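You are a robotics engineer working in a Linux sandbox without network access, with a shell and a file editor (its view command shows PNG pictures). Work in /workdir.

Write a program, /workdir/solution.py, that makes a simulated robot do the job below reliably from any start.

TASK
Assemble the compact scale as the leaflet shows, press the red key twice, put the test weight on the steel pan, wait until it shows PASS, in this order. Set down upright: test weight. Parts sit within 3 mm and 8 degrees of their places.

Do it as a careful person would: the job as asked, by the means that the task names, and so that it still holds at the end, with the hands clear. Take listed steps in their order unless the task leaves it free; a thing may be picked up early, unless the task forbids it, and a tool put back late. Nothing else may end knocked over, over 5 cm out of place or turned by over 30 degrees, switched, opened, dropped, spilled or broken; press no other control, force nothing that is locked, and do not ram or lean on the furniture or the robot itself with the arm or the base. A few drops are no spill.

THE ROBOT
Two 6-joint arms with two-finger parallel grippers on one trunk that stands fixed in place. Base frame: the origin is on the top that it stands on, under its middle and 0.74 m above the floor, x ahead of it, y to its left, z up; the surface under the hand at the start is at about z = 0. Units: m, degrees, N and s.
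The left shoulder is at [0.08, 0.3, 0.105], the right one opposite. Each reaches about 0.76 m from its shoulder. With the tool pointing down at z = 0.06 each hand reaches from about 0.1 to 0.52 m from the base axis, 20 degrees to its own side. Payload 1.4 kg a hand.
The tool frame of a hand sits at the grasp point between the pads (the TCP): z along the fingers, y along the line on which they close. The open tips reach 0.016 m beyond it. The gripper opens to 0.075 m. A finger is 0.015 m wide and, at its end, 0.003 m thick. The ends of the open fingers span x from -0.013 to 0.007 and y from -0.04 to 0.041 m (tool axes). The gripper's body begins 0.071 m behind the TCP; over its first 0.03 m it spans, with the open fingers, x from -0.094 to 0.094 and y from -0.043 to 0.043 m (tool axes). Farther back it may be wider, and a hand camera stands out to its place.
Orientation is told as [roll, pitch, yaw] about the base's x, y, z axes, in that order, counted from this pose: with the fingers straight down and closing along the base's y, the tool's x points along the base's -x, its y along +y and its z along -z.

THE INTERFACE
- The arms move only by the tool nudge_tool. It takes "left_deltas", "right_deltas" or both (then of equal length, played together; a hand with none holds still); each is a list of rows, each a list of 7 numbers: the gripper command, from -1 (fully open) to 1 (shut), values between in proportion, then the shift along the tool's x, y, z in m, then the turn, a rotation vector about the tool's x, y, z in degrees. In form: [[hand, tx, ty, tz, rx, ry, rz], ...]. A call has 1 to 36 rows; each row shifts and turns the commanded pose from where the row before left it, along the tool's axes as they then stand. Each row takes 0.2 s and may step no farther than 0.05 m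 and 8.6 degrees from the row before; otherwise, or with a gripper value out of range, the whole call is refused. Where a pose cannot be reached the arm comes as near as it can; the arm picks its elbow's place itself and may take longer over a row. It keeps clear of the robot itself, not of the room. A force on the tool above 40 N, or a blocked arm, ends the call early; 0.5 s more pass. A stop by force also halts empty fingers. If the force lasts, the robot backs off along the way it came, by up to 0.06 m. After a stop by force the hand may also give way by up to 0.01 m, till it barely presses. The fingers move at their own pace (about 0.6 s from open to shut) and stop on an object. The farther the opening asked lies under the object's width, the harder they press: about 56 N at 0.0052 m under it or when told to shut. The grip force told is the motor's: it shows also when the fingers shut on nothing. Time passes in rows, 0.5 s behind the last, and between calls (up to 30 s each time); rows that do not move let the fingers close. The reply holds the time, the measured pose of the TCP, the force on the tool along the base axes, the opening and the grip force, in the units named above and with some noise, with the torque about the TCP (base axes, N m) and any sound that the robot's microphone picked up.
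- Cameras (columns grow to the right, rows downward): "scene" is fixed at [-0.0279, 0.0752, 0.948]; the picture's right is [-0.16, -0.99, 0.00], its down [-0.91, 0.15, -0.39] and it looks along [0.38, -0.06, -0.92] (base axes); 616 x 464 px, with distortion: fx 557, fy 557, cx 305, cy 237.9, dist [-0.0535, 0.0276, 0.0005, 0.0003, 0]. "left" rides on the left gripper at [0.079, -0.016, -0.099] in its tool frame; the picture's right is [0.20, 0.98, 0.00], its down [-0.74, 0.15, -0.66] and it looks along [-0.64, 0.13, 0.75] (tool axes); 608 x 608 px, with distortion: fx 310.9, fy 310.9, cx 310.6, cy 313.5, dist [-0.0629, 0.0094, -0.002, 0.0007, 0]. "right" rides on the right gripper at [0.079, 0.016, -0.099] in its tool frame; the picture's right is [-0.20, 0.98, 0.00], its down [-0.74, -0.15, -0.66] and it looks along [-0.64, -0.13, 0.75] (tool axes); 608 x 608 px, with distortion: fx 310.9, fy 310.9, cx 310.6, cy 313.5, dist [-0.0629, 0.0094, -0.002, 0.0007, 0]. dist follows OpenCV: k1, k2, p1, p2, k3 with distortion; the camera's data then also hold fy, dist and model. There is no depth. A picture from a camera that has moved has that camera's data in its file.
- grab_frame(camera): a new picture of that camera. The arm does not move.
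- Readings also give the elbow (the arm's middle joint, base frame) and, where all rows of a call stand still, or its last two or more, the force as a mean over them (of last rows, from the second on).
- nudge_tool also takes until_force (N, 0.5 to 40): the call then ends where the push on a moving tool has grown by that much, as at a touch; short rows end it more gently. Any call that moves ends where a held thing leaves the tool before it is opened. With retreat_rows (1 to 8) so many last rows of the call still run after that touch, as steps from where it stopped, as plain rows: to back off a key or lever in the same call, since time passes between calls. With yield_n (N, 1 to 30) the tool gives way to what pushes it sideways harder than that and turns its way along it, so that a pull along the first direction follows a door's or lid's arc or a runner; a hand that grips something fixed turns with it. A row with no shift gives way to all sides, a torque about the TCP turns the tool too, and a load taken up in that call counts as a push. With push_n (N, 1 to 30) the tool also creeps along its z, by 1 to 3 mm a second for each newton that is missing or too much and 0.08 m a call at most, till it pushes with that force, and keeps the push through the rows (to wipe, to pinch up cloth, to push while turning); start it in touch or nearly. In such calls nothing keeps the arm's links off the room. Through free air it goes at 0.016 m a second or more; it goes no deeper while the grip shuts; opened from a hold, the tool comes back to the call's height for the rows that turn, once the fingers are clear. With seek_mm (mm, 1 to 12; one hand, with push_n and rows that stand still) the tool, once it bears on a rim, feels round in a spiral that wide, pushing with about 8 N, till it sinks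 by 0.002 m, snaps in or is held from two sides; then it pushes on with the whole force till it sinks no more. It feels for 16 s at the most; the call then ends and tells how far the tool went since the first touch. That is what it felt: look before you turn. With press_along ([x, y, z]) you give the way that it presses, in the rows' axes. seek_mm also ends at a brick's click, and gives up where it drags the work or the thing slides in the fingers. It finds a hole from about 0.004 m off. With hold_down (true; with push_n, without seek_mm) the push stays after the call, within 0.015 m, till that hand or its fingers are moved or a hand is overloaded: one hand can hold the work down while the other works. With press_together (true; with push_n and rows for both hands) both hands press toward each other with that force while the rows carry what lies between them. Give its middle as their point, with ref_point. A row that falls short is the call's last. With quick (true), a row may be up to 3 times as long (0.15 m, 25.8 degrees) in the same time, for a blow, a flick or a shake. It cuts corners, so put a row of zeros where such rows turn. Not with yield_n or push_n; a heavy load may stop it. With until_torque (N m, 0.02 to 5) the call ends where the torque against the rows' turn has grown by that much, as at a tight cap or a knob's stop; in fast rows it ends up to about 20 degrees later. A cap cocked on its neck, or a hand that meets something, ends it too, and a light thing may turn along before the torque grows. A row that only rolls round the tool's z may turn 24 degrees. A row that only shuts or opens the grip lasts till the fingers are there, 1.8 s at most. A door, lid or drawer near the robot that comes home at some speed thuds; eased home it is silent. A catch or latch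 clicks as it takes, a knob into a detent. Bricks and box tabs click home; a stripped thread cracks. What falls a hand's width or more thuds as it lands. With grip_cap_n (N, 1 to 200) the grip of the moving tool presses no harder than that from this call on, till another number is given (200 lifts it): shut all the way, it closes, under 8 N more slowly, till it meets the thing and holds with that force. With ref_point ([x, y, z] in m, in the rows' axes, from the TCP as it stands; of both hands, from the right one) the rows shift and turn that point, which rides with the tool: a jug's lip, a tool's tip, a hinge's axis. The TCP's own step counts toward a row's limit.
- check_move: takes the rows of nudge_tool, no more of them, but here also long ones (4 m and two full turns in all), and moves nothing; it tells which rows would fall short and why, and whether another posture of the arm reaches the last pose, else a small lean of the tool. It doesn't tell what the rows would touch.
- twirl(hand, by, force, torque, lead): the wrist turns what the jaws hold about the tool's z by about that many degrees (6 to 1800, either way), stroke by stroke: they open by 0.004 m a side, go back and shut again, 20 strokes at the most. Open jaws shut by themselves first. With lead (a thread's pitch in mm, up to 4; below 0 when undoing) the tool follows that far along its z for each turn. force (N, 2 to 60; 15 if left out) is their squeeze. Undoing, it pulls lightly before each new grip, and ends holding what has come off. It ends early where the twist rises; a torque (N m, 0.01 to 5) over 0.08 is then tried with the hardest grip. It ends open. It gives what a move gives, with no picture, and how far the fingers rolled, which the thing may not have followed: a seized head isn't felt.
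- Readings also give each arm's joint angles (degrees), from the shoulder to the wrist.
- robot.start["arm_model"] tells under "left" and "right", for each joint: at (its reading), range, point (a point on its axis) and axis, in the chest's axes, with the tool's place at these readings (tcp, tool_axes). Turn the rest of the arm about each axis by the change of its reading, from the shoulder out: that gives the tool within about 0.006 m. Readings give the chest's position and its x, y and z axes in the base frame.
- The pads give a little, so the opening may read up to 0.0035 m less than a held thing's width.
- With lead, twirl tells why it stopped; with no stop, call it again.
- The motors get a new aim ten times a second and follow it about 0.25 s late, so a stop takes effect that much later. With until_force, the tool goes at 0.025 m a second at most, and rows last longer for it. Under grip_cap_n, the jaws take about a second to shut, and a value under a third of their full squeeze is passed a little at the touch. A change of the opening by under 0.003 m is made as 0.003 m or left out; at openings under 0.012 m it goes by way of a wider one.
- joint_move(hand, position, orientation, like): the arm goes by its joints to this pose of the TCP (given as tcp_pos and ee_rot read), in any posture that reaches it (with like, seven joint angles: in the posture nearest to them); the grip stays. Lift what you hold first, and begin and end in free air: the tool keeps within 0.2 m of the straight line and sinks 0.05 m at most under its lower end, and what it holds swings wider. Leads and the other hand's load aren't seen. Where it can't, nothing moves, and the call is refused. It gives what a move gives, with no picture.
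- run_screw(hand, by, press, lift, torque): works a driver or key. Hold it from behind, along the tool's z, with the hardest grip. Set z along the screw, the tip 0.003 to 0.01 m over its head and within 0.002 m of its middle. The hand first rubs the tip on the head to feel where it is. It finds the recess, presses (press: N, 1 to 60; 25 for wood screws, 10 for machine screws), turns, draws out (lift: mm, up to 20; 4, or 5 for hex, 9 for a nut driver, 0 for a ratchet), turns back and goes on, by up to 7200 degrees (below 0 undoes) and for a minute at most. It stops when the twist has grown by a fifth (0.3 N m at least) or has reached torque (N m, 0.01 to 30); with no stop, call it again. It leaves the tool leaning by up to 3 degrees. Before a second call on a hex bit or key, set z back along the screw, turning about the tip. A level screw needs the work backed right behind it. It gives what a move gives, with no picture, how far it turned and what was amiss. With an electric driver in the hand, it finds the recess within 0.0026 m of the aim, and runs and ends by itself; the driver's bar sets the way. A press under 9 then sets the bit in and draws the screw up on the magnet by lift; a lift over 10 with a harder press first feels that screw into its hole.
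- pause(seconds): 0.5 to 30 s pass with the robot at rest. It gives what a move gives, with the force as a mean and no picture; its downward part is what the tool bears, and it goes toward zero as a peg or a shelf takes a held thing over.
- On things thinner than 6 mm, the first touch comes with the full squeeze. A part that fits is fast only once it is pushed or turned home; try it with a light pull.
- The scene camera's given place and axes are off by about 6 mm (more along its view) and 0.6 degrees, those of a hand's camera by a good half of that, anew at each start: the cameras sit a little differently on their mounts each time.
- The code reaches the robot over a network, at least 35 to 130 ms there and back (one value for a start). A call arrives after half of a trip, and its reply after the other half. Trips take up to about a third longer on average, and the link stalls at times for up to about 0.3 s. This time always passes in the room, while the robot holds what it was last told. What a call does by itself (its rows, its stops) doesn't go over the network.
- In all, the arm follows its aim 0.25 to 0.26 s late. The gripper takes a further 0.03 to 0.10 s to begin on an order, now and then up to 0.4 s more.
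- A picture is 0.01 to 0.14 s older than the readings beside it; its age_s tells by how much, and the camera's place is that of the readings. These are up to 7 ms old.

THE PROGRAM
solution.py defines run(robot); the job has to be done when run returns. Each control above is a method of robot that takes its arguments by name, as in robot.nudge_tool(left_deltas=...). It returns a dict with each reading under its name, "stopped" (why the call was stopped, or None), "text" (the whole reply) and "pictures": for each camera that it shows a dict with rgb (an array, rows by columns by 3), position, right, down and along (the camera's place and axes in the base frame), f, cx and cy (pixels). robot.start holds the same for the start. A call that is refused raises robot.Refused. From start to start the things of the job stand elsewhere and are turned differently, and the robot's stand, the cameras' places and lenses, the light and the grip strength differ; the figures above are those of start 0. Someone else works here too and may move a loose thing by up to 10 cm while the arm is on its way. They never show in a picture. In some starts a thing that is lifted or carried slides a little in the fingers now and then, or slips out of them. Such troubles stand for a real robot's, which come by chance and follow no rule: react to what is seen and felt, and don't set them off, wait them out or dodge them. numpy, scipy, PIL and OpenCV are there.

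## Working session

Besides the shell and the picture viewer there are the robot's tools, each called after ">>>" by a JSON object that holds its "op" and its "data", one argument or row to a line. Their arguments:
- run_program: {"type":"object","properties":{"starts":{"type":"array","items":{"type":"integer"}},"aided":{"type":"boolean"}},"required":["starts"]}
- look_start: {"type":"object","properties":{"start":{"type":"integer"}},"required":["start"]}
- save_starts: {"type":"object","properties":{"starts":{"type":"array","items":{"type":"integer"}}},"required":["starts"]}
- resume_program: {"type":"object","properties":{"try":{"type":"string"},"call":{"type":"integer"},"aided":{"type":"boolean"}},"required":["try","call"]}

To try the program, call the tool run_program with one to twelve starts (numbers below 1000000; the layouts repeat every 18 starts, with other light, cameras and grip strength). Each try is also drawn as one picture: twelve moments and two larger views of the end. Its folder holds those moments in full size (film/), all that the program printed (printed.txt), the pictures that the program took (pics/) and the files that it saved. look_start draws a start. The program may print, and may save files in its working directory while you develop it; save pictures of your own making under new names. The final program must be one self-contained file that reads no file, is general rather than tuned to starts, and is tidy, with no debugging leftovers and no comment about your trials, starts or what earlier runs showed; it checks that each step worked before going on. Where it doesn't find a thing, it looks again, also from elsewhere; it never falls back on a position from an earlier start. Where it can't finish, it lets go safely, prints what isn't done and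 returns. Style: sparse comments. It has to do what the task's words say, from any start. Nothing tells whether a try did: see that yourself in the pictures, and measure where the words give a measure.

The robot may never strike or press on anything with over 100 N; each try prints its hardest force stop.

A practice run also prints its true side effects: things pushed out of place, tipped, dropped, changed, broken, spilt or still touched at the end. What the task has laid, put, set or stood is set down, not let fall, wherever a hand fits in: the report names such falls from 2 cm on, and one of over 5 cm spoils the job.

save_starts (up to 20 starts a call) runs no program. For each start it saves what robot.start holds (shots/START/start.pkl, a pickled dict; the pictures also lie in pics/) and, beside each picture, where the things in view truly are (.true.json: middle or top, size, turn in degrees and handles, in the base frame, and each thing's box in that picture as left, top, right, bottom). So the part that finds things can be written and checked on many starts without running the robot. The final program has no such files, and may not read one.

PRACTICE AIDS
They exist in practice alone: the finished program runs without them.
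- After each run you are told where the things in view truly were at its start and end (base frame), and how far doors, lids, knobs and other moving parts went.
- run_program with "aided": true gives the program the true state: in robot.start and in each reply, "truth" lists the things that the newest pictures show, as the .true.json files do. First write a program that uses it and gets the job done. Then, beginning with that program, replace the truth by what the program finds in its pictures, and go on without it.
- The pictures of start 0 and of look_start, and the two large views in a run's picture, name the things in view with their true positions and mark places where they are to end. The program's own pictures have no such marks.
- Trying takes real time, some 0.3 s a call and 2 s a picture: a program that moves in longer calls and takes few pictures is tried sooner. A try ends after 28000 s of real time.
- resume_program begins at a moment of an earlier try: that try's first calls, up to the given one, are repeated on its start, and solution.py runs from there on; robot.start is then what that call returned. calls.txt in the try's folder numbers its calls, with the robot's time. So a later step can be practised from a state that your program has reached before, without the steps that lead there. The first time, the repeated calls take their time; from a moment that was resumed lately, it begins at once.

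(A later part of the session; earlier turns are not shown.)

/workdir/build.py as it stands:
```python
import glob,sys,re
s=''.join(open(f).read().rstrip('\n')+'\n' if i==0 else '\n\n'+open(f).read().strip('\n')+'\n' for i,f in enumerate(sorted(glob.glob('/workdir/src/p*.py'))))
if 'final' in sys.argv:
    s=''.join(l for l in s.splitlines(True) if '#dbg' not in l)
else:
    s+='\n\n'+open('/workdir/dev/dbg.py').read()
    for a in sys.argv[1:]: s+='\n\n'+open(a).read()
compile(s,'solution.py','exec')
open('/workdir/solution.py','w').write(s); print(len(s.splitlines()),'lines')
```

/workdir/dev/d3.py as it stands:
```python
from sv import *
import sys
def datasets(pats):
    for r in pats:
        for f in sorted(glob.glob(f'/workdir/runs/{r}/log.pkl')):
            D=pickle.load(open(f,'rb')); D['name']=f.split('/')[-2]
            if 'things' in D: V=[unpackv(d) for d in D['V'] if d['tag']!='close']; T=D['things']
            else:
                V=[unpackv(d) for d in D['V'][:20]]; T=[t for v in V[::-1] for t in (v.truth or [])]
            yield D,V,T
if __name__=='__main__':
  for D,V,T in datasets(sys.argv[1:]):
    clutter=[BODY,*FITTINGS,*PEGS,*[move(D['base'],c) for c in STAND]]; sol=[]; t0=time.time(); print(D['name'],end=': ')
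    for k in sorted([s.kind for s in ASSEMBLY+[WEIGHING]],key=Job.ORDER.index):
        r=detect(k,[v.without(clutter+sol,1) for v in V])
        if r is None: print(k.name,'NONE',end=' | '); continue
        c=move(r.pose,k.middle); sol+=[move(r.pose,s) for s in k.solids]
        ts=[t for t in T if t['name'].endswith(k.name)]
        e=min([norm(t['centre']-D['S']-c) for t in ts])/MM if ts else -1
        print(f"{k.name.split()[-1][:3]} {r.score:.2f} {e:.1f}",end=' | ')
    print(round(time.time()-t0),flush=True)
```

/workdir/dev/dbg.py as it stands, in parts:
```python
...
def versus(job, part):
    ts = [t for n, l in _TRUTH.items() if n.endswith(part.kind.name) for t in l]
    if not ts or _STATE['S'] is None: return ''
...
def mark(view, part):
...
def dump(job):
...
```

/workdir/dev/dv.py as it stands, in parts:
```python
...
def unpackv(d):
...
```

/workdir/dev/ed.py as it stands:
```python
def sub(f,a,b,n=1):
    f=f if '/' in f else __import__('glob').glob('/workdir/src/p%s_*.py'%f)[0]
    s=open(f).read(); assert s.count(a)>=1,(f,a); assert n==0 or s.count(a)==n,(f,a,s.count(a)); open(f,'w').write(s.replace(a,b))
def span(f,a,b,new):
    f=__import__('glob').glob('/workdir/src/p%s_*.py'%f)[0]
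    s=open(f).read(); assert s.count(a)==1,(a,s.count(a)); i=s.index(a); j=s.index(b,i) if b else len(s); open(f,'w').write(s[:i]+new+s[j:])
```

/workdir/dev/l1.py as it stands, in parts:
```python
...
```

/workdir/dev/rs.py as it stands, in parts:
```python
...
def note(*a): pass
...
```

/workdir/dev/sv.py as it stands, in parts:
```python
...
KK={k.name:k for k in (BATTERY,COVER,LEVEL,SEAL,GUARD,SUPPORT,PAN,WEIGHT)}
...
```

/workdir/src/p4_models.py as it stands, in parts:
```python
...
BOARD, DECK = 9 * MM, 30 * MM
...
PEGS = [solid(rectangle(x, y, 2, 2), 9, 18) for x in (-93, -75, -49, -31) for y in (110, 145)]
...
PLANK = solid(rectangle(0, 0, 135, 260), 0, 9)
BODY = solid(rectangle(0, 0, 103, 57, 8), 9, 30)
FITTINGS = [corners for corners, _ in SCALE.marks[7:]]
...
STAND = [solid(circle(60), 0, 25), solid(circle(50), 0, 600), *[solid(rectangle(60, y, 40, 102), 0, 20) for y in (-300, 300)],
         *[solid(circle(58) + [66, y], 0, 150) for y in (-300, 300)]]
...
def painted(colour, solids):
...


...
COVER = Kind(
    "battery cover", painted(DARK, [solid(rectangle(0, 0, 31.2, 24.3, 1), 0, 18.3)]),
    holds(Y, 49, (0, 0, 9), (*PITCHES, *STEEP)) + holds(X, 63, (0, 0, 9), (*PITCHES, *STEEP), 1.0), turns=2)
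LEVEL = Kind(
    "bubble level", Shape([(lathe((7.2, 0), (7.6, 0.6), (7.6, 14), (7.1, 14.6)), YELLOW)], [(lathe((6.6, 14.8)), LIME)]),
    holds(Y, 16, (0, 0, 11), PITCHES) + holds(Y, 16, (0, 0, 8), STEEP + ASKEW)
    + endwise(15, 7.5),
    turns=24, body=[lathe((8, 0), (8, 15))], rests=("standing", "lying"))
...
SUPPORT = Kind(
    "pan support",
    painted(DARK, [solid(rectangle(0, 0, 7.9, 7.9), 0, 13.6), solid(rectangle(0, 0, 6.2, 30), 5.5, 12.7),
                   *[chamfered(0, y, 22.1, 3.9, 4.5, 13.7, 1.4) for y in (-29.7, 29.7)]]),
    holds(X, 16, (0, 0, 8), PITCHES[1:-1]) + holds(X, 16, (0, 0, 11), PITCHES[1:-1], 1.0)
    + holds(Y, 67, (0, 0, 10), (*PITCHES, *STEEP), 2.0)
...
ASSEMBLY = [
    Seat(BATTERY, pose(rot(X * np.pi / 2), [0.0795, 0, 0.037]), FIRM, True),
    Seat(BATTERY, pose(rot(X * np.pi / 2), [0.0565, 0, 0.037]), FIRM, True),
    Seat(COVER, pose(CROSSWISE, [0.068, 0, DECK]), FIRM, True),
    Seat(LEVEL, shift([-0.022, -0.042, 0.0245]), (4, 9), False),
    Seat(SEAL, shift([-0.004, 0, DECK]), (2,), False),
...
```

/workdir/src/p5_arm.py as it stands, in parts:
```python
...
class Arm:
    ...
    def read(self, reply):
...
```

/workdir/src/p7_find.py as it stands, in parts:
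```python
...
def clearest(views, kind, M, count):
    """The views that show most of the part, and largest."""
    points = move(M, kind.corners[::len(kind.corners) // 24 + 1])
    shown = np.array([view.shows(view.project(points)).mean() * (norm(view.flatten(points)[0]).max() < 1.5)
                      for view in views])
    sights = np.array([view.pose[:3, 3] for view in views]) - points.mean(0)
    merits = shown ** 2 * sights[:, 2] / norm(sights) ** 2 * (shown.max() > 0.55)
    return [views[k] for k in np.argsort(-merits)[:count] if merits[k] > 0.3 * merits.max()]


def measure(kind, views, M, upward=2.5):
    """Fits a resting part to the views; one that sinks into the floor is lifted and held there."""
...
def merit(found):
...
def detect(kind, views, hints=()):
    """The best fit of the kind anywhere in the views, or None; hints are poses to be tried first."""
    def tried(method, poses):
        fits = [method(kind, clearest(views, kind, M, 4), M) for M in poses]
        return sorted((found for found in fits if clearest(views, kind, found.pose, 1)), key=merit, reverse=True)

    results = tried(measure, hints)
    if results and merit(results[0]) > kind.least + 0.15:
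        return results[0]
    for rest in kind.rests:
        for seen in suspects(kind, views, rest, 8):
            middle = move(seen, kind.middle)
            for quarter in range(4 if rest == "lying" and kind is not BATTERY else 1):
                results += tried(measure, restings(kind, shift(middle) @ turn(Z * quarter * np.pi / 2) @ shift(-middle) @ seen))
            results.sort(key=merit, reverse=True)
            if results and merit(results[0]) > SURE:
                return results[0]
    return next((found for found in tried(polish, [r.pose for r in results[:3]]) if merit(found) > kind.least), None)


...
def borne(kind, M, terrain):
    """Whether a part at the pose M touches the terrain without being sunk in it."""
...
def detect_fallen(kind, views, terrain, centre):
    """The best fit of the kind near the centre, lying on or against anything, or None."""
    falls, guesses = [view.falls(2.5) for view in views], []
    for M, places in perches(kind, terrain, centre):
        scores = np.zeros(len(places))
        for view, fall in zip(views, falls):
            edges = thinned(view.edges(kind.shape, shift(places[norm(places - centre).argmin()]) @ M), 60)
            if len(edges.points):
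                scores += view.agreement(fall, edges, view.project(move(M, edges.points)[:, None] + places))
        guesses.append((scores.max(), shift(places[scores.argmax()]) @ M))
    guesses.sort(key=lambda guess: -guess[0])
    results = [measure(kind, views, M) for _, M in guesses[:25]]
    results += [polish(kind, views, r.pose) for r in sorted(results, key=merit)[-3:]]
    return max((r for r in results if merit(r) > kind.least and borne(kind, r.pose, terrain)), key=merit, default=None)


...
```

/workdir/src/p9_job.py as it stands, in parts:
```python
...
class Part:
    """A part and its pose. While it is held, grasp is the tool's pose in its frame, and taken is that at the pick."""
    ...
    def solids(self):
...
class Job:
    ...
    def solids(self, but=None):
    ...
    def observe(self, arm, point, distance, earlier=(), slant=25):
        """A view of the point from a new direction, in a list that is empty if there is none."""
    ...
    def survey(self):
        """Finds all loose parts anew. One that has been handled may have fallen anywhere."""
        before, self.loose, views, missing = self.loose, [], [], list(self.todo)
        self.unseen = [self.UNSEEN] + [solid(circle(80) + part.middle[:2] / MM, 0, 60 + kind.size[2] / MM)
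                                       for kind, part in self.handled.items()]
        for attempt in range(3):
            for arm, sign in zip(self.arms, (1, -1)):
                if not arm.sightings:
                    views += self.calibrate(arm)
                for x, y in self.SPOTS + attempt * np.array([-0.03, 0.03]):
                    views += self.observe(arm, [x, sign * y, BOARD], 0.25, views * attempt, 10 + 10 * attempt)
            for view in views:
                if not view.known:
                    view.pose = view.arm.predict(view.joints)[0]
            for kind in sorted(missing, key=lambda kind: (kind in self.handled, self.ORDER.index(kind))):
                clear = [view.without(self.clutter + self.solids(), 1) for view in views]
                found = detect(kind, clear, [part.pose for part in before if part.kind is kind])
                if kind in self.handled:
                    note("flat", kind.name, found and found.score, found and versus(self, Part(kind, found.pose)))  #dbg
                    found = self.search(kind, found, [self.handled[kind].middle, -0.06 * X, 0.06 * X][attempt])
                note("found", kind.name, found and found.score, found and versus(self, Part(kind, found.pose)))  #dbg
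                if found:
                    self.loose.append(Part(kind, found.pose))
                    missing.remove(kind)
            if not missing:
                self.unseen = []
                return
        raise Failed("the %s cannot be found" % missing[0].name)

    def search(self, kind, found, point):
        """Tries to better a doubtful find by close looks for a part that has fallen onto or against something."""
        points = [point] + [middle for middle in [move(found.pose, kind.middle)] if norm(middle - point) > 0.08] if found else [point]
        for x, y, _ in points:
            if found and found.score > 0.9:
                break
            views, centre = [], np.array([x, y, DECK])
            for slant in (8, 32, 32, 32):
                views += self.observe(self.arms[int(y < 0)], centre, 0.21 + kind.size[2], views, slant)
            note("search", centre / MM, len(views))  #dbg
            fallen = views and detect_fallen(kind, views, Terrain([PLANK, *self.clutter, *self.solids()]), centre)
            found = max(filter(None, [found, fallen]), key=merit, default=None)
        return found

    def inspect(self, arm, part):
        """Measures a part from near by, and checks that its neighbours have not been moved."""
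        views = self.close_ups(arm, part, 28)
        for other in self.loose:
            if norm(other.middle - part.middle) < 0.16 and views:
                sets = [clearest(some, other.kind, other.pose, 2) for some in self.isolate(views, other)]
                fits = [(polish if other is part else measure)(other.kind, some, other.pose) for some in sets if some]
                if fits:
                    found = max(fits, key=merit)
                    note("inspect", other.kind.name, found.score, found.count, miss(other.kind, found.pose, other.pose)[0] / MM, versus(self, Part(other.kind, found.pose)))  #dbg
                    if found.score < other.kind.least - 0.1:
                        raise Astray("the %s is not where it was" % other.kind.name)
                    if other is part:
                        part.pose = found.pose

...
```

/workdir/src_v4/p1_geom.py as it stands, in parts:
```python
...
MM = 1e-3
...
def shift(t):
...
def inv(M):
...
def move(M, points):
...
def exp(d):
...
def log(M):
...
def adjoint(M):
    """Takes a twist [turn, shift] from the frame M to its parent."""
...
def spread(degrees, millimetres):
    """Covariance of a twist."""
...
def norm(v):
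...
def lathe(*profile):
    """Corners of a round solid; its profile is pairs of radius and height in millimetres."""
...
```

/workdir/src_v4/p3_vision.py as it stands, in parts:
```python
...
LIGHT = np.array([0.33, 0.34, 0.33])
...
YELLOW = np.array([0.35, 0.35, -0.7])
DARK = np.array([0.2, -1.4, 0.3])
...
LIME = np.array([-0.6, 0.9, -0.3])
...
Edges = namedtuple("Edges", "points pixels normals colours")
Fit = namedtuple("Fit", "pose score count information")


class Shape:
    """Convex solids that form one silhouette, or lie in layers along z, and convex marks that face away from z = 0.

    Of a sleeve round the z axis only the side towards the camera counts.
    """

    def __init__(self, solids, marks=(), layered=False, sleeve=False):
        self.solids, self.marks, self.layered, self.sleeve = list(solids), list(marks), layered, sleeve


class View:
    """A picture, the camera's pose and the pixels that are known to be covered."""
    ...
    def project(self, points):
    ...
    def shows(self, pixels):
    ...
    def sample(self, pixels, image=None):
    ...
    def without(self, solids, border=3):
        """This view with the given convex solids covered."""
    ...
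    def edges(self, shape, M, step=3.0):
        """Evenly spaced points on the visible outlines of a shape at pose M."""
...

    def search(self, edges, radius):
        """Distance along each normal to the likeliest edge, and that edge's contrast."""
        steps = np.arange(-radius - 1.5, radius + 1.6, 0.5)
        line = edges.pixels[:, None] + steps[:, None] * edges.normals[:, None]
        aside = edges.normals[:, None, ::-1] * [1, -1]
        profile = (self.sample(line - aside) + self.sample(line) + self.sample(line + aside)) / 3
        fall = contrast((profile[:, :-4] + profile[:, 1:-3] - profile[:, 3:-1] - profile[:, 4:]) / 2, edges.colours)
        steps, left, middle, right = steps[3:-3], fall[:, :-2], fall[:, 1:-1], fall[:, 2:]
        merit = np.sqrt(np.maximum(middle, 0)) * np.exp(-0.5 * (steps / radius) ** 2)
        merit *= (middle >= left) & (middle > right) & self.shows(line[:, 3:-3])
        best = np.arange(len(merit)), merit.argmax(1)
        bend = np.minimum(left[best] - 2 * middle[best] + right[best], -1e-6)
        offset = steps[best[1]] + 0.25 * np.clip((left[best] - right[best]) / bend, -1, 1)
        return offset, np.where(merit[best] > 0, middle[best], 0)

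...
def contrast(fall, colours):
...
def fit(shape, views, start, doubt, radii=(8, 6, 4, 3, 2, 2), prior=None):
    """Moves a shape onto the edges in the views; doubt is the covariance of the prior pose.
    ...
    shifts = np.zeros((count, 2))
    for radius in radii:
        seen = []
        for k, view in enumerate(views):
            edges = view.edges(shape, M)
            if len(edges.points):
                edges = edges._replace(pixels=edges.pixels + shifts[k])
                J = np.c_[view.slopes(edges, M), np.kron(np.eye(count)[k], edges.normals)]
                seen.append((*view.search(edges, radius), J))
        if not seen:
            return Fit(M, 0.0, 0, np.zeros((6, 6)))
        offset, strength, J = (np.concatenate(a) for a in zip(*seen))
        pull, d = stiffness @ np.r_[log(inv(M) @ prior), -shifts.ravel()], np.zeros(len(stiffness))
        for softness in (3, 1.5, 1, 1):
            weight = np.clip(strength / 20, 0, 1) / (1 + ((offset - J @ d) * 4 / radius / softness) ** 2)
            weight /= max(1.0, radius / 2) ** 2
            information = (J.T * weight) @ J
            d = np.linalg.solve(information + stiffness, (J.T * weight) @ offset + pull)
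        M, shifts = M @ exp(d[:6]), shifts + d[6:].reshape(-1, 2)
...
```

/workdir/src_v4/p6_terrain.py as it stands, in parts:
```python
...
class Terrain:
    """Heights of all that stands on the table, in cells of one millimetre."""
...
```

View /workdir/v/a.png

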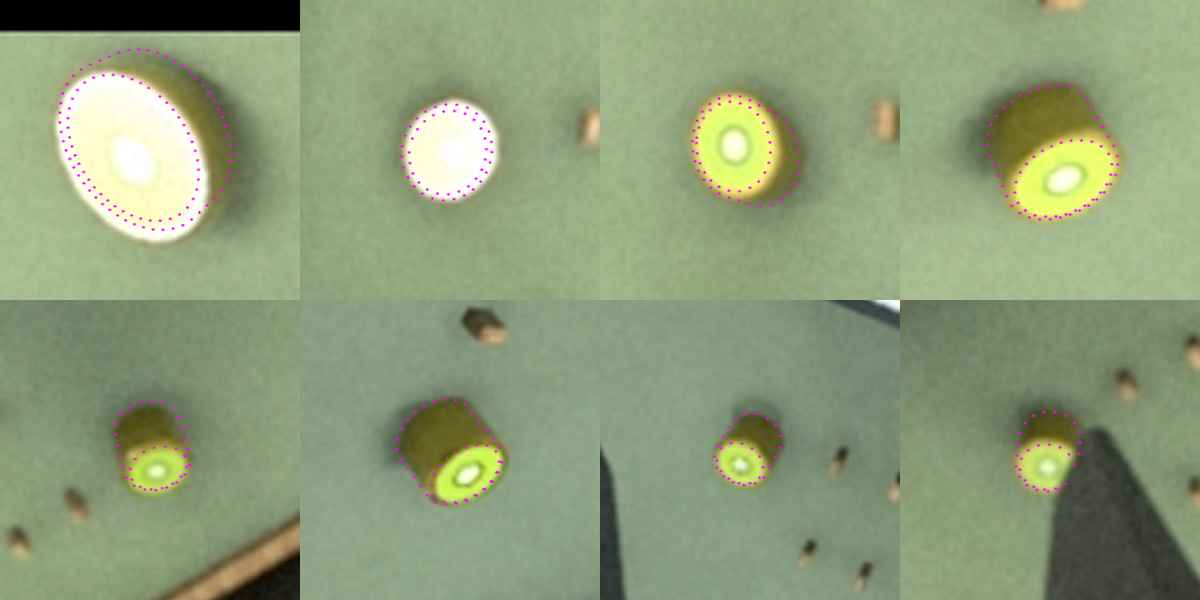

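```bash
cd /workdir/dev && python3 - <<'E'
from ed import *
sub('3','''    Of a sleeve round the z axis only the side towards the camera counts.
    """

    def __init__(self, solids, marks=(), layered=False, sleeve=False):
        self.solids, self.marks, self.layered, self.sleeve = list(solids), list(marks), layered, sleeve
''','''    Of a sleeve round the z axis only the side towards the camera counts. A glossy shape may also look white.
    """

    def __init__(self, solids, marks=(), layered=False, sleeve=False, glossy=False):
        self.solids, self.marks = list(solids), list(marks)
        self.layered, self.sleeve, self.glossy = layered, sleeve, glossy
''')
sub('3','def search(self, edges, radius):','def search(self, edges, radius, glossy):')
sub('3','''        fall = contrast((profile[:, :-4] + profile[:, 1:-3] - profile[:, 3:-1] - profile[:, 4:]) / 2, edges.colours)
''','''        change = (profile[:, :-4] + profile[:, 1:-3] - profile[:, 3:-1] - profile[:, 4:]) / 2
        fall = contrast(change, edges.colours)
        if glossy:
            fall = np.maximum(fall, change @ LIGHT / 3 * (profile[:, :-4].min(-1) > 190))
''')
sub('3','view.search(edges, radius)','view.search(edges, radius, shape.glossy)')
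sub('4','''    "bubble level", Shape([(lathe((7.2, 0), (7.6, 0.6), (7.6, 14), (7.1, 14.6)), YELLOW)], [(lathe((6.6, 14.8)), LIME)]),
''','''    "bubble level",
    Shape([(lathe((7.2, 0), (7.6, 0.6), (7.6, 14), (7.1, 14.6)), YELLOW)], [(lathe((6.6, 14.8)), LIME)], glossy=True),
''')
sub('7','''    """The views that show most of the part, and largest."""''','''    """The views that show most of the part, largest and with least glare."""''')
sub('7','''    merits = shown ** 2 * sights[:, 2] / norm(sights) ** 2 * (shown.max() > 0.55)
''','''    merits = shown ** 2 * sights[:, 2] / norm(sights) ** 2 * (shown.max() > 0.55)
    if kind.shape.glossy:
        top = move(M, 0.3 * kind.middle + 0.7 * kind.shape.marks[0][0])[None]
        merits *= [1 - 0.8 * (view.sample(view.project(top)).min(-1) > 190).mean() for view in views]
''')
E
cd .. && python3 build.py && cd dev && python3 l1.py && cat > l2.py <<'E'
from sv import *
import re
for f in sorted(glob.glob('/workdir/runs/0[23][19]*/log.txt')):
    L=open(f).read().splitlines(); D=None; s=False; out=[]
    for l in L:
        if ' PLAN ' in l: s='bubble level' in l
        if s and (' held ' in l or 'SEATED bubble' in l):
            D=D or pickle.load(open(f[:-3]+'pkl','rb')); i=int(l.split()[1][1:]); v=unpackv(D['V'][i]); r=[]
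            for g in (False,True):
                LEVEL.shape.glossy=g
                if 'held' in l: r.append(fit(LEVEL.shape,[v],v.mark[1],spread(1,1)))
                else: r.append(fit(LEVEL.shape,[unpackv(D['V'][i-1]),v],ASSEMBLY[3].pose,spread(5,1.2),(4,4,3,2,2)))
            out.append('%s%.2f/%.2f d%.1f'%('S' if 'SEATED' in l else '',r[0].score,r[1].score,norm(move(r[0].pose,LEVEL.middle)-move(r[1].pose,LEVEL.middle))/MM))
    if out: print(f.split('/')[-2],' | '.join(out))
E
python3 l2.py
```

```text
1813 lines
[-0.007  0.117  0.017]
0.8990384615384616 187 [0.28265594 0.17197316 0.21570369]
[[-6.0, 118.0], [122.0, -254.0], [124.0, 252.0], [-128.0, 154.0], [-126.0, -254.0], [74.0, 252.0], [-128.0, 170.0], [-128.0, 204.0], [-126.0, 40.0], [-126.0, 94.0], [32.0, 252.0], [-26.0, 252.0]] [0]
[[-6.0, 118.0], [124.0, -254.0], [124.0, 254.0], [-128.0, -254.0], [-130.0, 20.0], [-128.0, 154.0], [66.0, 254.0], [-128.0, 204.0], [32.0, 254.0], [122.0, 216.0], [-82.0, -254.0], [-126.0, 40.0]] [0]
[[-6.0, 118.0], [124.0, -254.0], [124.0, 254.0], [-128.0, -254.0], [-130.0, 20.0], [-128.0, 154.0], [-112.0, 254.0], [66.0, 254.0], [32.0, 254.0], [-72.0, 254.0], [-24.0, 254.0], [-128.0, 204.0]] [0]
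029_start1 0.97/0.97 d0.0 | 0.83/0.83 d0.0 | 0.94/0.94 d0.0 | 0.94/0.94 d0.0 | 0.65/0.65 d0.0 | 0.65/0.65 d0.0 | S0.77/0.77 d0.0
029_start10 0.64/0.64 d0.0 | 0.91/0.91 d0.0 | 0.48/0.48 d0.0 | 0.52/0.52 d0.0 | S0.77/0.77 d0.0
029_start21 0.91/0.91 d0.0 | 0.94/0.94 d0.0 | 0.76/0.76 d0.0 | 0.74/0.74 d0.0 | S0.68/0.68 d0.0
029_start23 1.00/1.00 d0.0 | 0.96/0.96 d0.0 | 0.61/0.61 d0.0 | 0.78/0.78 d0.0 | 0.71/0.71 d0.0 | 0.50/0.50 d0.0 | S0.76/0.76 d0.0
029_start4 0.70/0.70 d0.0 | 0.88/0.88 d0.0 | 0.77/0.77 d0.0 | 0.66/0.66 d0.0 | 0.71/0.71 d0.0 | S0.75/0.75 d0.0
029_start6 0.86/0.86 d0.0 | 0.78/0.78 d0.0 | 1.00/1.00 d0.0 | 0.97/0.97 d0.0 | 1.00/1.00 d0.0 | 0.77/0.77 d0.0 | 0.67/0.67 d0.0 | S0.77/0.77 d0.0
029_start8 0.69/0.69 d0.0 | 0.90/0.90 d0.0 | 0.50/0.50 d0.0 | 0.47/0.47 d0.0 | S0.76/0.76 d0.0
029_start9 0.84/0.84 d0.0 | 0.81/0.81 d0.0 | 0.90/0.90 d0.0 | 0.57/0.57 d0.0 | 0.53/0.53 d0.0 | S0.70/0.70 d0.0
031_start18 1.00/1.00 d0.0 | 0.97/0.97 d0.0 | 0.94/0.94 d0.0 | 0.83/0.83 d0.0 | 0.78/0.78 d0.0 | S0.72/0.72 d0.0
031_start20 0.84/0.84 d0.0 | 0.97/0.97 d0.0 | 0.62/0.66 d0.0 | 0.59/0.59 d0.0 | S0.65/0.65 d0.0
031_start25 0.76/0.76 d0.0 | 0.94/0.94 d0.0 | 0.66/0.66 d0.0 | 0.65/0.65 d0.0 | S0.68/0.68 d0.0
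031_start29 0.89/0.89 d0.0 | 0.89/0.89 d0.0 | 0.76/0.76 d0.0 | 0.85/0.85 d0.0 | S0.76/0.76 d0.0
031_start30 0.97/0.97 d0.0 | 1.00/1.00 d0.0 | 1.00/1.00 d0.0 | 0.67/0.67 d0.0 | 0.65/0.65 d0.0 | S0.78/0.78 d0.0
031_start31 0.83/0.83 d0.0 | 0.71/0.71 d0.0 | 0.40/0.40 d0.0 | 0.53/0.53 d0.0 | S0.64/0.64 d0.0
031_start32 0.85/0.85 d0.0 | 0.91/0.91 d0.0 | 0.94/0.94 d0.0 | 0.82/0.82 d0.0 | 0.81/0.81 d0.0 | S0.78/0.78 d0.0
031_start34 0.97/0.97 d0.0 | 0.97/0.97 d0.0 | 0.75/0.75 d0.0 | 0.84/0.84 d0.0 | 0.65/0.65 d0.0 | S0.72/0.74 d0.1
031_start35 1.00/1.00 d0.0 | 0.97/0.97 d0.0 | 0.77/0.77 d0.0 | 0.84/0.84 d0.0 | S0.72/0.73 d0.0
031_start6 0.86/0.86 d0.0 | 0.80/0.80 d0.0 | 1.00/1.00 d0.0 | 1.00/1.00 d0.0 | 0.73/0.73 d0.0 | 0.70/0.70 d0.0 | S0.75/0.75 d0.0
```

```bash
cd /workdir/dev && python3 - <<'E'
from ed import *
sub('3','''Fit = namedtuple("Fit", "pose score count information")
''','''Fit = namedtuple("Fit", "pose score count information")
NOTHING = Fit(np.eye(4), 0.0, 0, np.zeros((6, 6)))
''')
sub('3','return Fit(M, 0.0, 0, np.zeros((6, 6)))','return NOTHING._replace(pose=M)')
sub('7','"""The best fit of the kind anywhere in the views, or None; hints','"""The best fit of the kind anywhere in the views; hints')
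sub('7','''    return next((found for found in tried(polish, [r.pose for r in results[:3]]) if merit(found) > kind.least), None)''','''    return max(tried(polish, [found.pose for found in results[:3]]), key=merit, default=NOTHING)''')
sub('7','lying on or against anything, or None."""','lying on or against anything."""')
sub('7','return max((r for r in results if merit(r) > kind.least and borne(kind, r.pose, terrain)), key=merit, default=None)','return max((found for found in results if borne(kind, found.pose, terrain)), key=merit, default=NOTHING)')
span('9','''                if kind in self.handled:
                    note("flat"''','                    self.loose.append(Part(kind, found.pose))','''                note("flat", kind.name, found.score, versus(self, Part(kind, found.pose))) if kind in self.handled or merit(found) <= kind.least else 0  #dbg
                if kind in self.handled:
                    found = self.search(kind, found, [[self.handled[kind].middle, -0.06 * X, 0.06 * X][attempt]])
                elif attempt and merit(found) <= kind.least:
                    found = self.search(kind, found, [])
                note("found", kind.name, found.score, versus(self, Part(kind, found.pose)))  #dbg
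                if merit(found) > kind.least:
''')
span('9','    def search(self, kind, found, point):','    def inspect(','''    def search(self, kind, found, points):
        """Tries to better a doubtful find by close looks at it and round the points, where a part may have fallen."""
        middle = move(found.pose, kind.middle)
        if found.count and all(norm(middle - point) > 0.08 for point in points):
            points = points + [middle]
        for x, y, _ in points:
            if merit(found) > 0.9:
                break
            views, centre = [], np.array([x, y, DECK])
            for slant in (8, 32, 32, 32):
                views += self.observe(self.arms[int(y < 0)], centre, 0.21 + kind.size[2], views, slant)
            note("search", centre / MM, len(views))  #dbg
            if views:
                terrain = Terrain([PLANK, *self.clutter, *self.solids()])
                found = max(found, detect_fallen(kind, views, terrain, centre), key=merit)
        return found

''')
E
sed -i 's/if r is None: print/if merit(r)<=k.least: print/' d3.py
cd .. && python3 build.py; awk '/ PLAN /{s=($0~/pan support/)} s' runs/031_start31/log.txt | grep -v align | cut -d' ' -f2- | sed -E 's/held (True|False) /held /' | cut -c1-125 | head -75
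```

```text
1819 lines
v88 PLAN pan support right 1.29 False 16.00 14.00 [-5.2 0.0 59.9] [0.2 -0.0 -1.0]
v89 hover True 0.53 88 [-1.7 -1.1 0.0] [1.6 -0.3 -1.6]
v89 down [-0.3 -0.0 -0.2 -0.2 0.2 -1.1]
v89 shut 15.10 16.00 35.50
v91 held 0.89 0.71 80 [-0.1 -3.1 0.1 1.0 -0.1 0.8] 15.10 err[-2.3 -1.1 1.8] tilt 0
v92 held 0.96 0.52 60 [-0.5 -0.3 -0.4 1.0 -0.8 2.8] 15.10 err[-2.7 0.1 5.0] tilt 1
v92 off [-0.7 1.1 3.1] [-0.7 -2.5 -0.3]
v93 held 0.96 0.58 64 [-0.0 -0.4 0.0 0.9 0.1 3.1] 15.10 err[-3.0 -1.0 5.2] tilt 2
v93 off [-1.0 -1.0 -0.6] [0.4 0.2 0.4]
v94 held 0.96 0.56 62 [-0.1 -0.5 -0.0 0.9 0.1 3.0] 15.10 err[-2.1 -1.0 4.9] tilt 2
v94 within 6.50 [-1.1 -1.0 13.6] [0.6 -0.0 -0.0] [1.5 3.8 7.8] 
v95 held 0.96 0.65 72 [-0.0 -0.3 -0.0 0.9 0.0 3.0] 15.10 err[-2.7 -1.0 5.3] tilt 1
v95 off [0.3 -1.0 0.5] [0.1 -0.2 0.0]
v96   wide 0.49 0.44
v96 held 0.96 0.49 54 [-0.0 0.6 0.0 1.0 0.1 3.5] 15.10 err[-2.9 -1.0 6.1] tilt 1
v96 within 6.50 [-1.9 0.0 6.7] [0.0 -1.1 0.2] [0.5 0.7 4.5] 
v97 held 0.96 0.62 67 [0.2 -0.0 -0.0 1.3 -0.1 2.4] 15.10 err[-2.2 -0.4 4.3] tilt 2
v97 off [1.8 -0.2 0.5] [0.3 0.5 -0.3]
v98 held 0.96 0.53 58 [0.0 -0.1 -0.1 1.1 0.1 2.9] 15.10 err[-2.8 -0.7 5.6] tilt 2
v98 off [-1.8 1.5 0.7] [-0.3 0.2 -0.0]
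v99 held 0.96 0.59 66 [-0.3 -0.2 -0.4 1.1 -0.7 2.8] 15.10 err[-2.5 0.2 5.0] tilt 2
v99 off [0.5 2.4 0.1] [-0.3 0.1 -0.3]
v100 held 0.96 0.64 68 [0.1 -0.1 -0.1 1.0 0.1 3.0] 15.10 err[-2.6 -1.3 5.2] tilt 2
v100 off [0.4 -1.1 0.3] [0.5 -0.3 0.3]
v101 held 0.96 0.64 69 [0.2 -0.2 -0.0 1.3 -0.1 2.3] 15.10 err[-1.5 -0.9 4.2] tilt 1
v101 within 6.50 [0.5 -0.7 13.8] [1.1 -0.5 0.1] [0.9 1.6 8.1] 
v102 held 0.96 0.60 66 [-0.4 -0.6 -0.4 0.9 -0.7 3.1] 15.10 err[-2.5 0.3 5.3] tilt 2
v102 off [-0.5 0.1 -0.5] [-0.6 0.5 -0.6]
v103 held 0.96 0.55 61 [-0.3 -0.8 -0.3 0.9 -0.5 2.9] 15.10 err[-2.0 -0.1 4.8] tilt 1
v103 within 6.50 [-1.0 -0.3 13.4] [0.6 -0.0 0.0] [-0.6 -0.5 4.8] 
v104 held 0.96 0.64 70 [-0.1 0.0 -0.3 1.2 -0.5 2.6] 15.10 err[-2.5 -0.7 4.5] tilt 1
v104 off [0.3 1.3 0.7] [0.3 -0.8 0.2]
v105 held 0.96 0.64 70 [0.0 -0.2 -0.3 1.3 -0.2 2.4] 15.10 err[-2.4 -0.1 4.3] tilt 2
v105 within 6.50 [0.4 0.9 15.0] [1.4 -0.5 0.0] [-0.5 0.9 6.4] 
v106 held 0.96 0.60 66 [0.1 -0.4 -0.1 1.0 0.1 3.1] 15.10 err[-2.8 -1.0 5.2] tilt 2
v106 off [-0.6 -1.0 -0.6] [-0.2 0.3 0.3]
v107   wide 0.48 0.41
v107 held 0.96 0.48 53 [0.1 0.6 -0.1 1.0 0.1 3.7] 15.10 err[-2.7 -0.8 5.2] tilt 2
v107 within 6.50 [-0.5 0.2 6.9] [0.1 -0.9 -0.1] [1.7 1.2 3.2] 
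v108 held 0.93 0.63 71 [-0.0 -3.2 -0.1 0.8 -0.0 1.1] 15.10 err[0.6 -1.8 2.5] tilt 3
v108 aside [-8.0 -202.0 13.0]
v110 inspect pan support 0.55 223 [0.8 0.9 0.9] err[-0.2 -0.1 0.7] tilt 0
v110 inspect steel pan 0.99 174 [-0.4 0.5 0.9] err[0.1 0.0 -0.6] tilt 0
v110 inspect test weight 0.59 158 [0.5 0.1 0.7] err[-0.0 -0.5 0.7] tilt 0
v110 PLAN pan support right 1.29 False 16.00 14.00 [-5.2 0.0 59.9] [0.0 0.1 -1.0]
v111 hover True 0.46 74 [0.5 -0.0 0.2] [-1.1 0.4 1.8]
v111 down [0.3 -0.1 -0.1 -0.1 0.7 -0.8]
v111 shut 15.40 16.00 36.20
v113 held 0.97 0.93 102 [0.1 -0.0 -0.2 0.2 0.0 -0.1] 15.40 err[0.6 -0.6 0.4] tilt 0
v114 held 0.96 0.72 79 [0.1 -0.2 -0.3 0.0 0.2 0.2] 15.40 err[-0.8 -0.8 1.7] tilt 1
v114 off [-0.8 -0.8 -0.2] [-0.1 0.1 -0.0]
v115 held 0.96 0.64 71 [0.1 -0.2 -0.3 -0.1 0.2 0.5] 15.40 err[-1.0 -1.0 1.2] tilt 1
v115 within 6.50 [-0.0 -0.0 9.9] [0.3 -0.2 0.1] [0.7 0.6 4.6] 
v116 held 0.96 0.67 74 [0.1 -0.2 -0.4 0.1 0.1 0.1] 15.40 err[-0.4 -1.0 0.8] tilt 1
v116 off [-0.4 0.0 -1.0] [-0.0 0.2 0.1]
v117 held 0.96 0.56 62 [0.3 1.9 -0.3 0.2 0.1 1.4] 15.40 err[-1.3 -0.6 2.3] tilt 1
v117 within 6.50 [-0.3 -0.6 4.9] [0.2 -2.4 0.2] [4.6 6.0 1.6] 
v117 push 5 [-0.4 -0.8 2.9] [0.3 -2.4 0.1] [2.6 5.1 5.9] 
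v117 push 8 [-1.2 -1.1 1.6] [0.1 -2.3 0.1] [-3.5 -4.5 5.5] 
v117 push 12 [-1.7 -1.3 0.6] [0.1 -2.2 0.2] [-3.0 -3.3 9.9] 
v117 push 16 [-1.5 -1.0 -0.8] [0.1 -2.2 0.2] [-1.0 -1.4 12.6] snap
v117 DONE pan support
v119 inspect steel pan 0.98 326 [0.1 -0.6 -0.7] err[0.7 -1.1 -0.7] tilt 0
```

```bash
cd /workdir/dev && grep -E "inspect pan support|found pan support" ../runs/031_start31/log.txt | cut -c1-130; python3 sv.py 031_start31 87 88 89 90 91 92 111 114 half=110 size=380 cols=4 gamma=0.55
```

```text
c63 v19 found pan support 0.73 err[0.2 -0.1 0.8] tilt 0
c248 v66 inspect pan support 0.58 46 [3.3 -1.9 0.7] err[3.5 -1.9 1.6] tilt 0
c283 v76 inspect pan support 0.28 113 [-0.9 -1.1 -0.8] err[-0.7 -1.2 0.1] tilt 0
c317 v86 found pan support 0.62 err[-0.5 -0.6 0.7] tilt 0
c323 v88 inspect pan support 0.77 308 [-0.2 0.2 0.4] err[-0.7 -0.4 1.1] tilt 0
c398 v110 inspect pan support 0.55 223 [0.8 0.9 0.9] err[-0.2 -0.1 0.7] tilt 0
```

View /workdir/v/a.png

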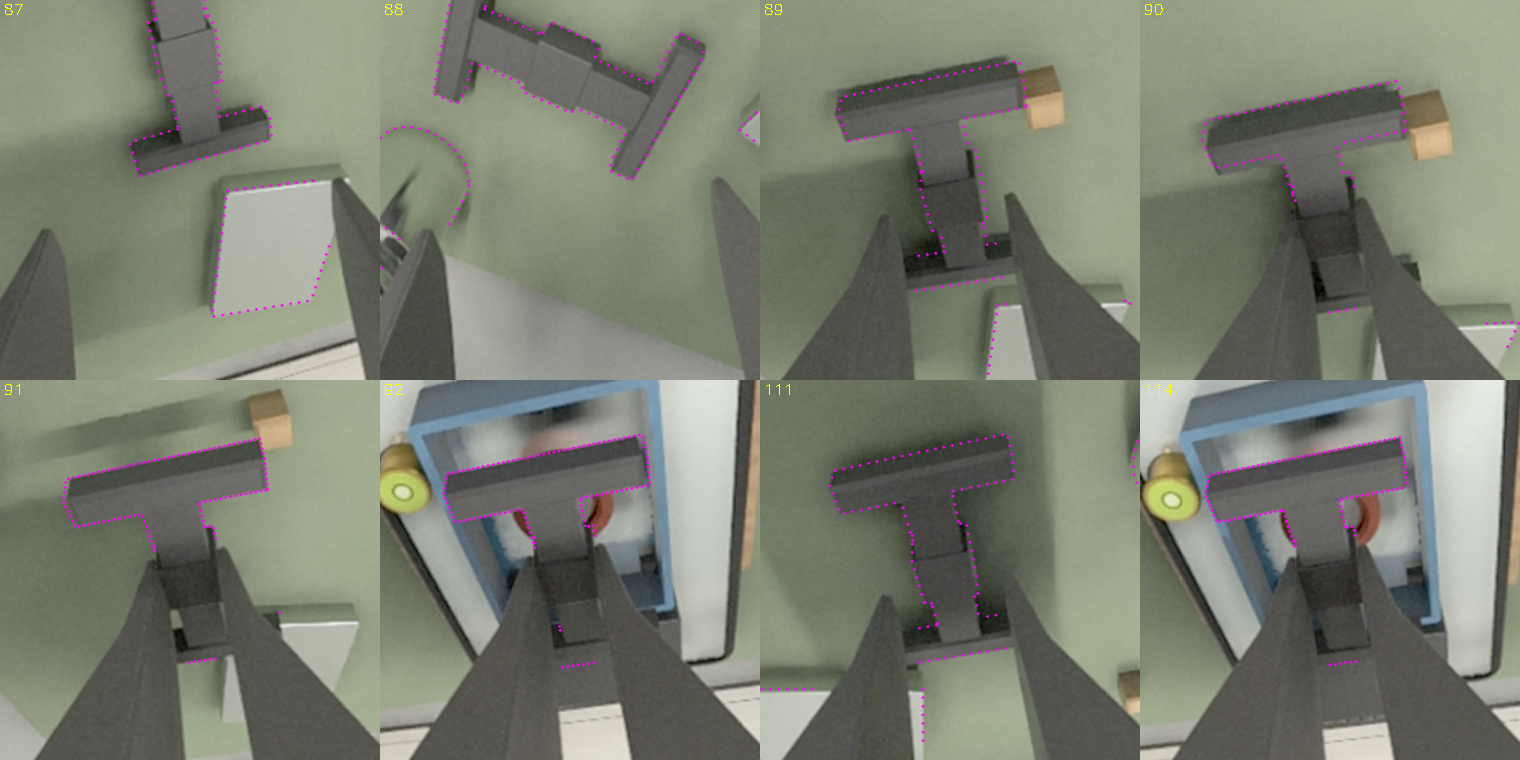

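```bash
cd /workdir/dev && cat > k1.py <<'E'
from sv import *
out=[]
for f in sorted(glob.glob('/workdir/runs/0[23][19]*/log.txt')+glob.glob('/workdir/runs/026*/log.txt')):
    if not glob.glob(f[:-3]+'pkl'): continue
    L=open(f).read().splitlines(); D=pickle.load(open(f[:-3]+'pkl','rb')); kind=None
    clutter=[BODY,*FITTINGS,*PEGS,*[move(D['base'],c) for c in STAND]]
    for l in L:
        i=int(l.split()[1][1:]); tag=None
        if ' PLAN ' in l: kind=next((k for k in KK.values() if 'PLAN '+k.name+' left' in l or 'PLAN '+k.name+' right' in l),None)
        if ' inspect ' in l: k=next(k for k in KK.values() if re.search('inspect '+k.name+r' \d',l)); tag,idx='inspect',(i-1,i)
        if ' hover ' in l: k,tag,idx=kind,'hover',(i,)
        if ' held ' in l: k,tag,idx=kind,'held',(i,)
        if not tag or k not in (SUPPORT,COVER): continue
        d=D['V'][i]; ts=[t for t in d['truth'] or [] if t['name']==k.name]
        if not ts: continue
        c=np.array(ts[0]['centre'])-D['S']; M=d['mark'][1] if tag=='held' else next(P for n,P in d['parts'] if n==k.name)
        if norm(move(M,k.middle)-c)>.008: continue
        sol=[move(P,s) for n,P in d['parts'] if n!=k.name for s in KK[n].solids]
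        V=[unpackv(D['V'][j]) for j in idx]
        if tag!='held': V=[v.without(clutter+sol,1) for v in V]
        if tag=='inspect': V=clearest(V,k,M,2)
        if not V: continue
        for v in V: v.image=v.image.astype(np.uint8); del v.png,v.cov
        out.append(dict(run=f.split('/')[-2],i=i,tag=tag,kind=k.name,V=V,M=M,c=c,t=ts[0]))
pickle.dump(out,open('/tmp/dark.pkl','wb'))
import collections; print(collections.Counter((o['kind'],o['tag']) for o in out)); print(out[0]['t'])
E
sed -i '1a import re' k1.py; python3 k1.py; ls -la /tmp/dark.pkl; head -12 load.py
```

```text
Counter({('battery cover', 'held'): 156, ('pan support', 'held'): 126, ('pan support', 'inspect'): 50, ('battery cover', 'inspect'): 49, ('pan support', 'hover'): 27, ('battery cover', 'hover'): 25})
{'name': 'pan support', 'centre': [0.376, 0.159, 0.016], 'size': [0.044, 0.067, 0.014], 'yaw': -172.0, 'tilt': 0, 'foot_top_z': [0.009, 0.023]}
-rw-r--r-- 1 agent agent 756026700 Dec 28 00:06 /tmp/dark.pkl
import glob,numpy as np
np.set_printoptions(suppress=True,linewidth=200)
for _f in sorted(glob.glob('/workdir/src/p*.py')):
    exec(compile(open(_f).read(),_f,'exec'))
```

```bash
cd /workdir/dev && cat > k2.py <<'E'
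from sv import *
import sys
C=pickle.load(open('/tmp/dark.pkl','rb'))
def trial(name,f,col,kinds=('pan support','battery cover')):
  for kn in kinds:
    k=KK[kn]; shape=painted(np.array(col),[c for c,_ in k.shape.solids]); line=''
    for tag in ('inspect','hover','held'):
        R=[]; rng=np.random.default_rng(0)
        for o in [o for o in C if o['kind']==kn and o['tag']==tag][::2 if tag=='held' else 1]:
            V=[copy.copy(v) for v in o['V']]
            for v in V: v.image=f(v.image.astype(np.float32)).astype(np.float32)
            M=o['M']; M=shift(o['c']-move(M,k.middle)-[0,0,.0004])@M; M0=M; about=adjoint(inv(M)@shift(move(M,k.middle)))
            for rep in range(2):
                M=shift(rng.normal(size=3)*[1,1,.3]*MM*(.6 if tag=='held' else 1))@M0
                if tag=='inspect': r=fit(shape,V,M,about@spread([4,4,8],[5,5,2.5])@about.T,(8,6,5,4,3,2,2))
                elif tag=='hover': r=fit(shape,V,M,about@spread([1,1,2],[2,2,.5])@about.T)
                else: r=fit(shape,V,M,about@spread([1,1,1],[.7,.7,1.2])@about.T)
                R.append((r.score,*(move(r.pose,k.middle)-o['c'])/MM))
        R=np.array(R); e=norm(R[:,1:3])
        line+=' | %s %.2f p5 %.2f xy %.2f p95 %.2f z %.1f+-%.1f'%(tag[:3],R[:,0].mean(),np.percentile(R[:,0],5),np.sqrt((e**2).mean()),np.percentile(e,95),R[:,3].mean(),R[:,3].std())
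    print('%-10s'%name,kn[:3],line,flush=True)
lg=lambda a:(lambda x:80*np.log(x+a))
if __name__=='__main__':
    trial('lin',lambda x:x,DARK)
    trial('log15',lg(15),DARK)
    trial('log15 chr',lg(15),[1.2,-3.4,1.3])
    trial('log40 chr',lambda x:110*np.log(x+40),[1.2,-3.4,1.3])
    trial('lin chr',lambda x:x,[1.2,-3.4,1.3])
E
time python3 k2.py
```

```text
lin        pan  | ins 0.78 p5 0.55 xy 0.91 p95 1.88 z 0.9+-0.6 | hov 0.75 p5 0.54 xy 0.88 p95 1.77 z 0.5+-0.3 | hel 0.71 p5 0.52 xy 0.72 p95 1.29 z 1.0+-0.5
lin        bat  | ins 0.94 p5 0.75 xy 0.84 p95 1.41 z -0.1+-0.5 | hov 0.94 p5 0.86 xy 0.87 p95 1.33 z -0.2+-0.3 | hel 0.75 p5 0.54 xy 0.82 p95 1.25 z 0.2+-0.6
log15      pan  | ins 0.79 p5 0.60 xy 0.95 p95 1.79 z 0.6+-0.7 | hov 0.79 p5 0.60 xy 0.82 p95 1.64 z 0.3+-0.3 | hel 0.73 p5 0.56 xy 0.72 p95 1.20 z 0.9+-0.6
log15      bat  | ins 0.94 p5 0.73 xy 1.18 p95 2.15 z -0.4+-0.6 | hov 0.95 p5 0.87 xy 0.99 p95 1.56 z -0.4+-0.3 | hel 0.78 p5 0.60 xy 0.72 p95 1.07 z -0.0+-0.6
log15 chr  pan  | ins 0.83 p5 0.67 xy 0.91 p95 1.77 z 0.5+-0.6 | hov 0.82 p5 0.66 xy 0.86 p95 1.69 z 0.2+-0.3 | hel 0.73 p5 0.56 xy 0.72 p95 1.23 z 0.8+-0.6
log15 chr  bat  | ins 0.94 p5 0.83 xy 1.26 p95 2.23 z -0.5+-0.6 | hov 0.96 p5 0.91 xy 1.03 p95 1.60 z -0.4+-0.3 | hel 0.79 p5 0.64 xy 0.73 p95 1.09 z -0.1+-0.6
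log40 chr  pan  | ins 0.83 p5 0.67 xy 0.87 p95 1.43 z 0.6+-0.6 | hov 0.82 p5 0.66 xy 0.83 p95 1.63 z 0.3+-0.3 | hel 0.73 p5 0.56 xy 0.70 p95 1.20 z 0.8+-0.6
log40 chr  bat  | ins 0.95 p5 0.82 xy 1.16 p95 2.02 z -0.4+-0.6 | hov 0.96 p5 0.91 xy 0.98 p95 1.52 z -0.4+-0.3 | hel 0.78 p5 0.63 xy 0.76 p95 1.12 z 0.0+-0.6
lin chr    pan  | ins 0.82 p5 0.64 xy 0.89 p95 1.56 z 0.9+-0.5 | hov 0.81 p5 0.59 xy 0.79 p95 1.61 z 0.5+-0.3 | hel 0.70 p5 0.51 xy 0.72 p95 1.28 z 1.0+-0.5
lin chr    bat  | ins 0.95 p5 0.81 xy 0.85 p95 1.41 z -0.1+-0.5 | hov 0.96 p5 0.90 xy 0.87 p95 1.36 z -0.2+-0.3 | hel 0.76 p5 0.56 xy 0.85 p95 1.30 z 0.2+-0.6
real	1m10.202s
user	1m4.456s
sys	0m5.438s
```

```bash
cd /workdir/dev && cat > k3.py <<'E'
from k2 import *
P=dict(a=40,p=1,k=110)
def search(self, edges, radius, glossy):
        steps = np.arange(-radius - 1.5, radius + 1.6, 0.5)
        line = edges.pixels[:, None] + steps[:, None] * edges.normals[:, None]
        aside = edges.normals[:, None, ::-1] * [1, -1]
        profile = (self.sample(line - aside) + self.sample(line) + self.sample(line + aside)) / 3
        change = (profile[:, :-4] + profile[:, 1:-3] - profile[:, 3:-1] - profile[:, 4:]) / 2
        fall = contrast(change, edges.colours)
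        steps, left, middle, right = steps[3:-3], fall[:, :-2], fall[:, 1:-1], fall[:, 2:]
        strength = middle * (P['k'] / (P['a'] + profile[:, 3:-3] @ LIGHT)) ** P['p']
        merit = np.sqrt(np.maximum(strength, 0)) * np.exp(-0.5 * (steps / radius) ** 2)
        merit *= (middle >= left) & (middle > right) & self.shows(line[:, 3:-3])
        best = np.arange(len(merit)), merit.argmax(1)
        bend = np.minimum(left[best] - 2 * middle[best] + right[best], -1e-6)
        offset = steps[best[1]] + 0.25 * np.clip((left[best] - right[best]) / bend, -1, 1)
        return offset, np.where(merit[best] > 0, strength[best], 0)
View.search=search; I=lambda x:x
for name,a,p,col in [('chr2 lin',40,0,[2.2,-5.4,2.3]),('chr1 n',40,1,[1.2,-3.4,1.3]),('chr2 n',40,1,[2.2,-5.4,2.3]),('chr1 n2',40,2,[1.2,-3.4,1.3]),('chrB n',40,1,[.2,-3.4,2.3]),('chrR n',40,1,[2.2,-3.4,.3])]:
    P.update(a=a,p=p); trial(name,I,col)
E
time python3 k3.py
```

```text
chr2 lin   pan  | ins 0.84 p5 0.69 xy 0.91 p95 1.56 z 0.9+-0.6 | hov 0.83 p5 0.65 xy 0.79 p95 1.58 z 0.4+-0.3 | hel 0.71 p5 0.51 xy 0.71 p95 1.29 z 1.0+-0.5
chr2 lin   bat  | ins 0.95 p5 0.85 xy 0.88 p95 1.48 z -0.1+-0.5 | hov 0.96 p5 0.92 xy 0.86 p95 1.36 z -0.2+-0.3 | hel 0.76 p5 0.58 xy 0.87 p95 1.34 z 0.2+-0.6
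chr1 n     pan  | ins 0.83 p5 0.68 xy 0.91 p95 1.57 z 1.0+-0.5 | hov 0.82 p5 0.66 xy 0.79 p95 1.61 z 0.5+-0.3 | hel 0.72 p5 0.53 xy 0.71 p95 1.29 z 1.0+-0.5
chr1 n     bat  | ins 0.95 p5 0.82 xy 0.89 p95 1.71 z -0.1+-0.5 | hov 0.97 p5 0.92 xy 0.87 p95 1.35 z -0.2+-0.3 | hel 0.78 p5 0.62 xy 0.86 p95 1.29 z 0.2+-0.6
chr2 n     pan  | ins 0.85 p5 0.70 xy 0.91 p95 1.57 z 0.9+-0.5 | hov 0.84 p5 0.67 xy 0.80 p95 1.57 z 0.4+-0.3 | hel 0.72 p5 0.52 xy 0.70 p95 1.28 z 1.0+-0.5
chr2 n     bat  | ins 0.95 p5 0.82 xy 0.90 p95 1.79 z -0.1+-0.5 | hov 0.97 p5 0.92 xy 0.86 p95 1.36 z -0.2+-0.3 | hel 0.78 p5 0.63 xy 0.88 p95 1.33 z 0.1+-0.6
chr1 n2    pan  | ins 0.84 p5 0.69 xy 0.89 p95 1.55 z 1.0+-0.5 | hov 0.83 p5 0.68 xy 0.80 p95 1.61 z 0.5+-0.3 | hel 0.73 p5 0.56 xy 0.70 p95 1.20 z 1.0+-0.5
chr1 n2    bat  | ins 0.95 p5 0.80 xy 0.90 p95 1.69 z -0.1+-0.5 | hov 0.97 p5 0.92 xy 0.87 p95 1.35 z -0.2+-0.3 | hel 0.80 p5 0.64 xy 0.86 p95 1.28 z 0.1+-0.6
chrB n     pan  | ins 0.84 p5 0.69 xy 0.91 p95 1.51 z 0.9+-0.6 | hov 0.83 p5 0.65 xy 0.79 p95 1.62 z 0.5+-0.3 | hel 0.71 p5 0.52 xy 0.71 p95 1.26 z 0.9+-0.6
chrB n     bat  | ins 0.95 p5 0.85 xy 0.89 p95 1.65 z -0.1+-0.5 | hov 0.97 p5 0.91 xy 0.87 p95 1.35 z -0.2+-0.3 | hel 0.74 p5 0.52 xy 0.86 p95 1.29 z 0.1+-0.6
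chrR n     pan  | ins 0.82 p5 0.66 xy 0.90 p95 1.59 z 0.9+-0.6 | hov 0.80 p5 0.64 xy 0.79 p95 1.60 z 0.5+-0.3 | hel 0.72 p5 0.54 xy 0.70 p95 1.26 z 1.0+-0.6
chrR n     bat  | ins 0.95 p5 0.81 xy 0.89 p95 1.75 z -0.1+-0.5 | hov 0.96 p5 0.90 xy 0.87 p95 1.35 z -0.2+-0.3 | hel 0.80 p5 0.65 xy 0.85 p95 1.29 z 0.2+-0.6
real	1m17.084s
user	1m11.284s
sys	0m5.686s
```

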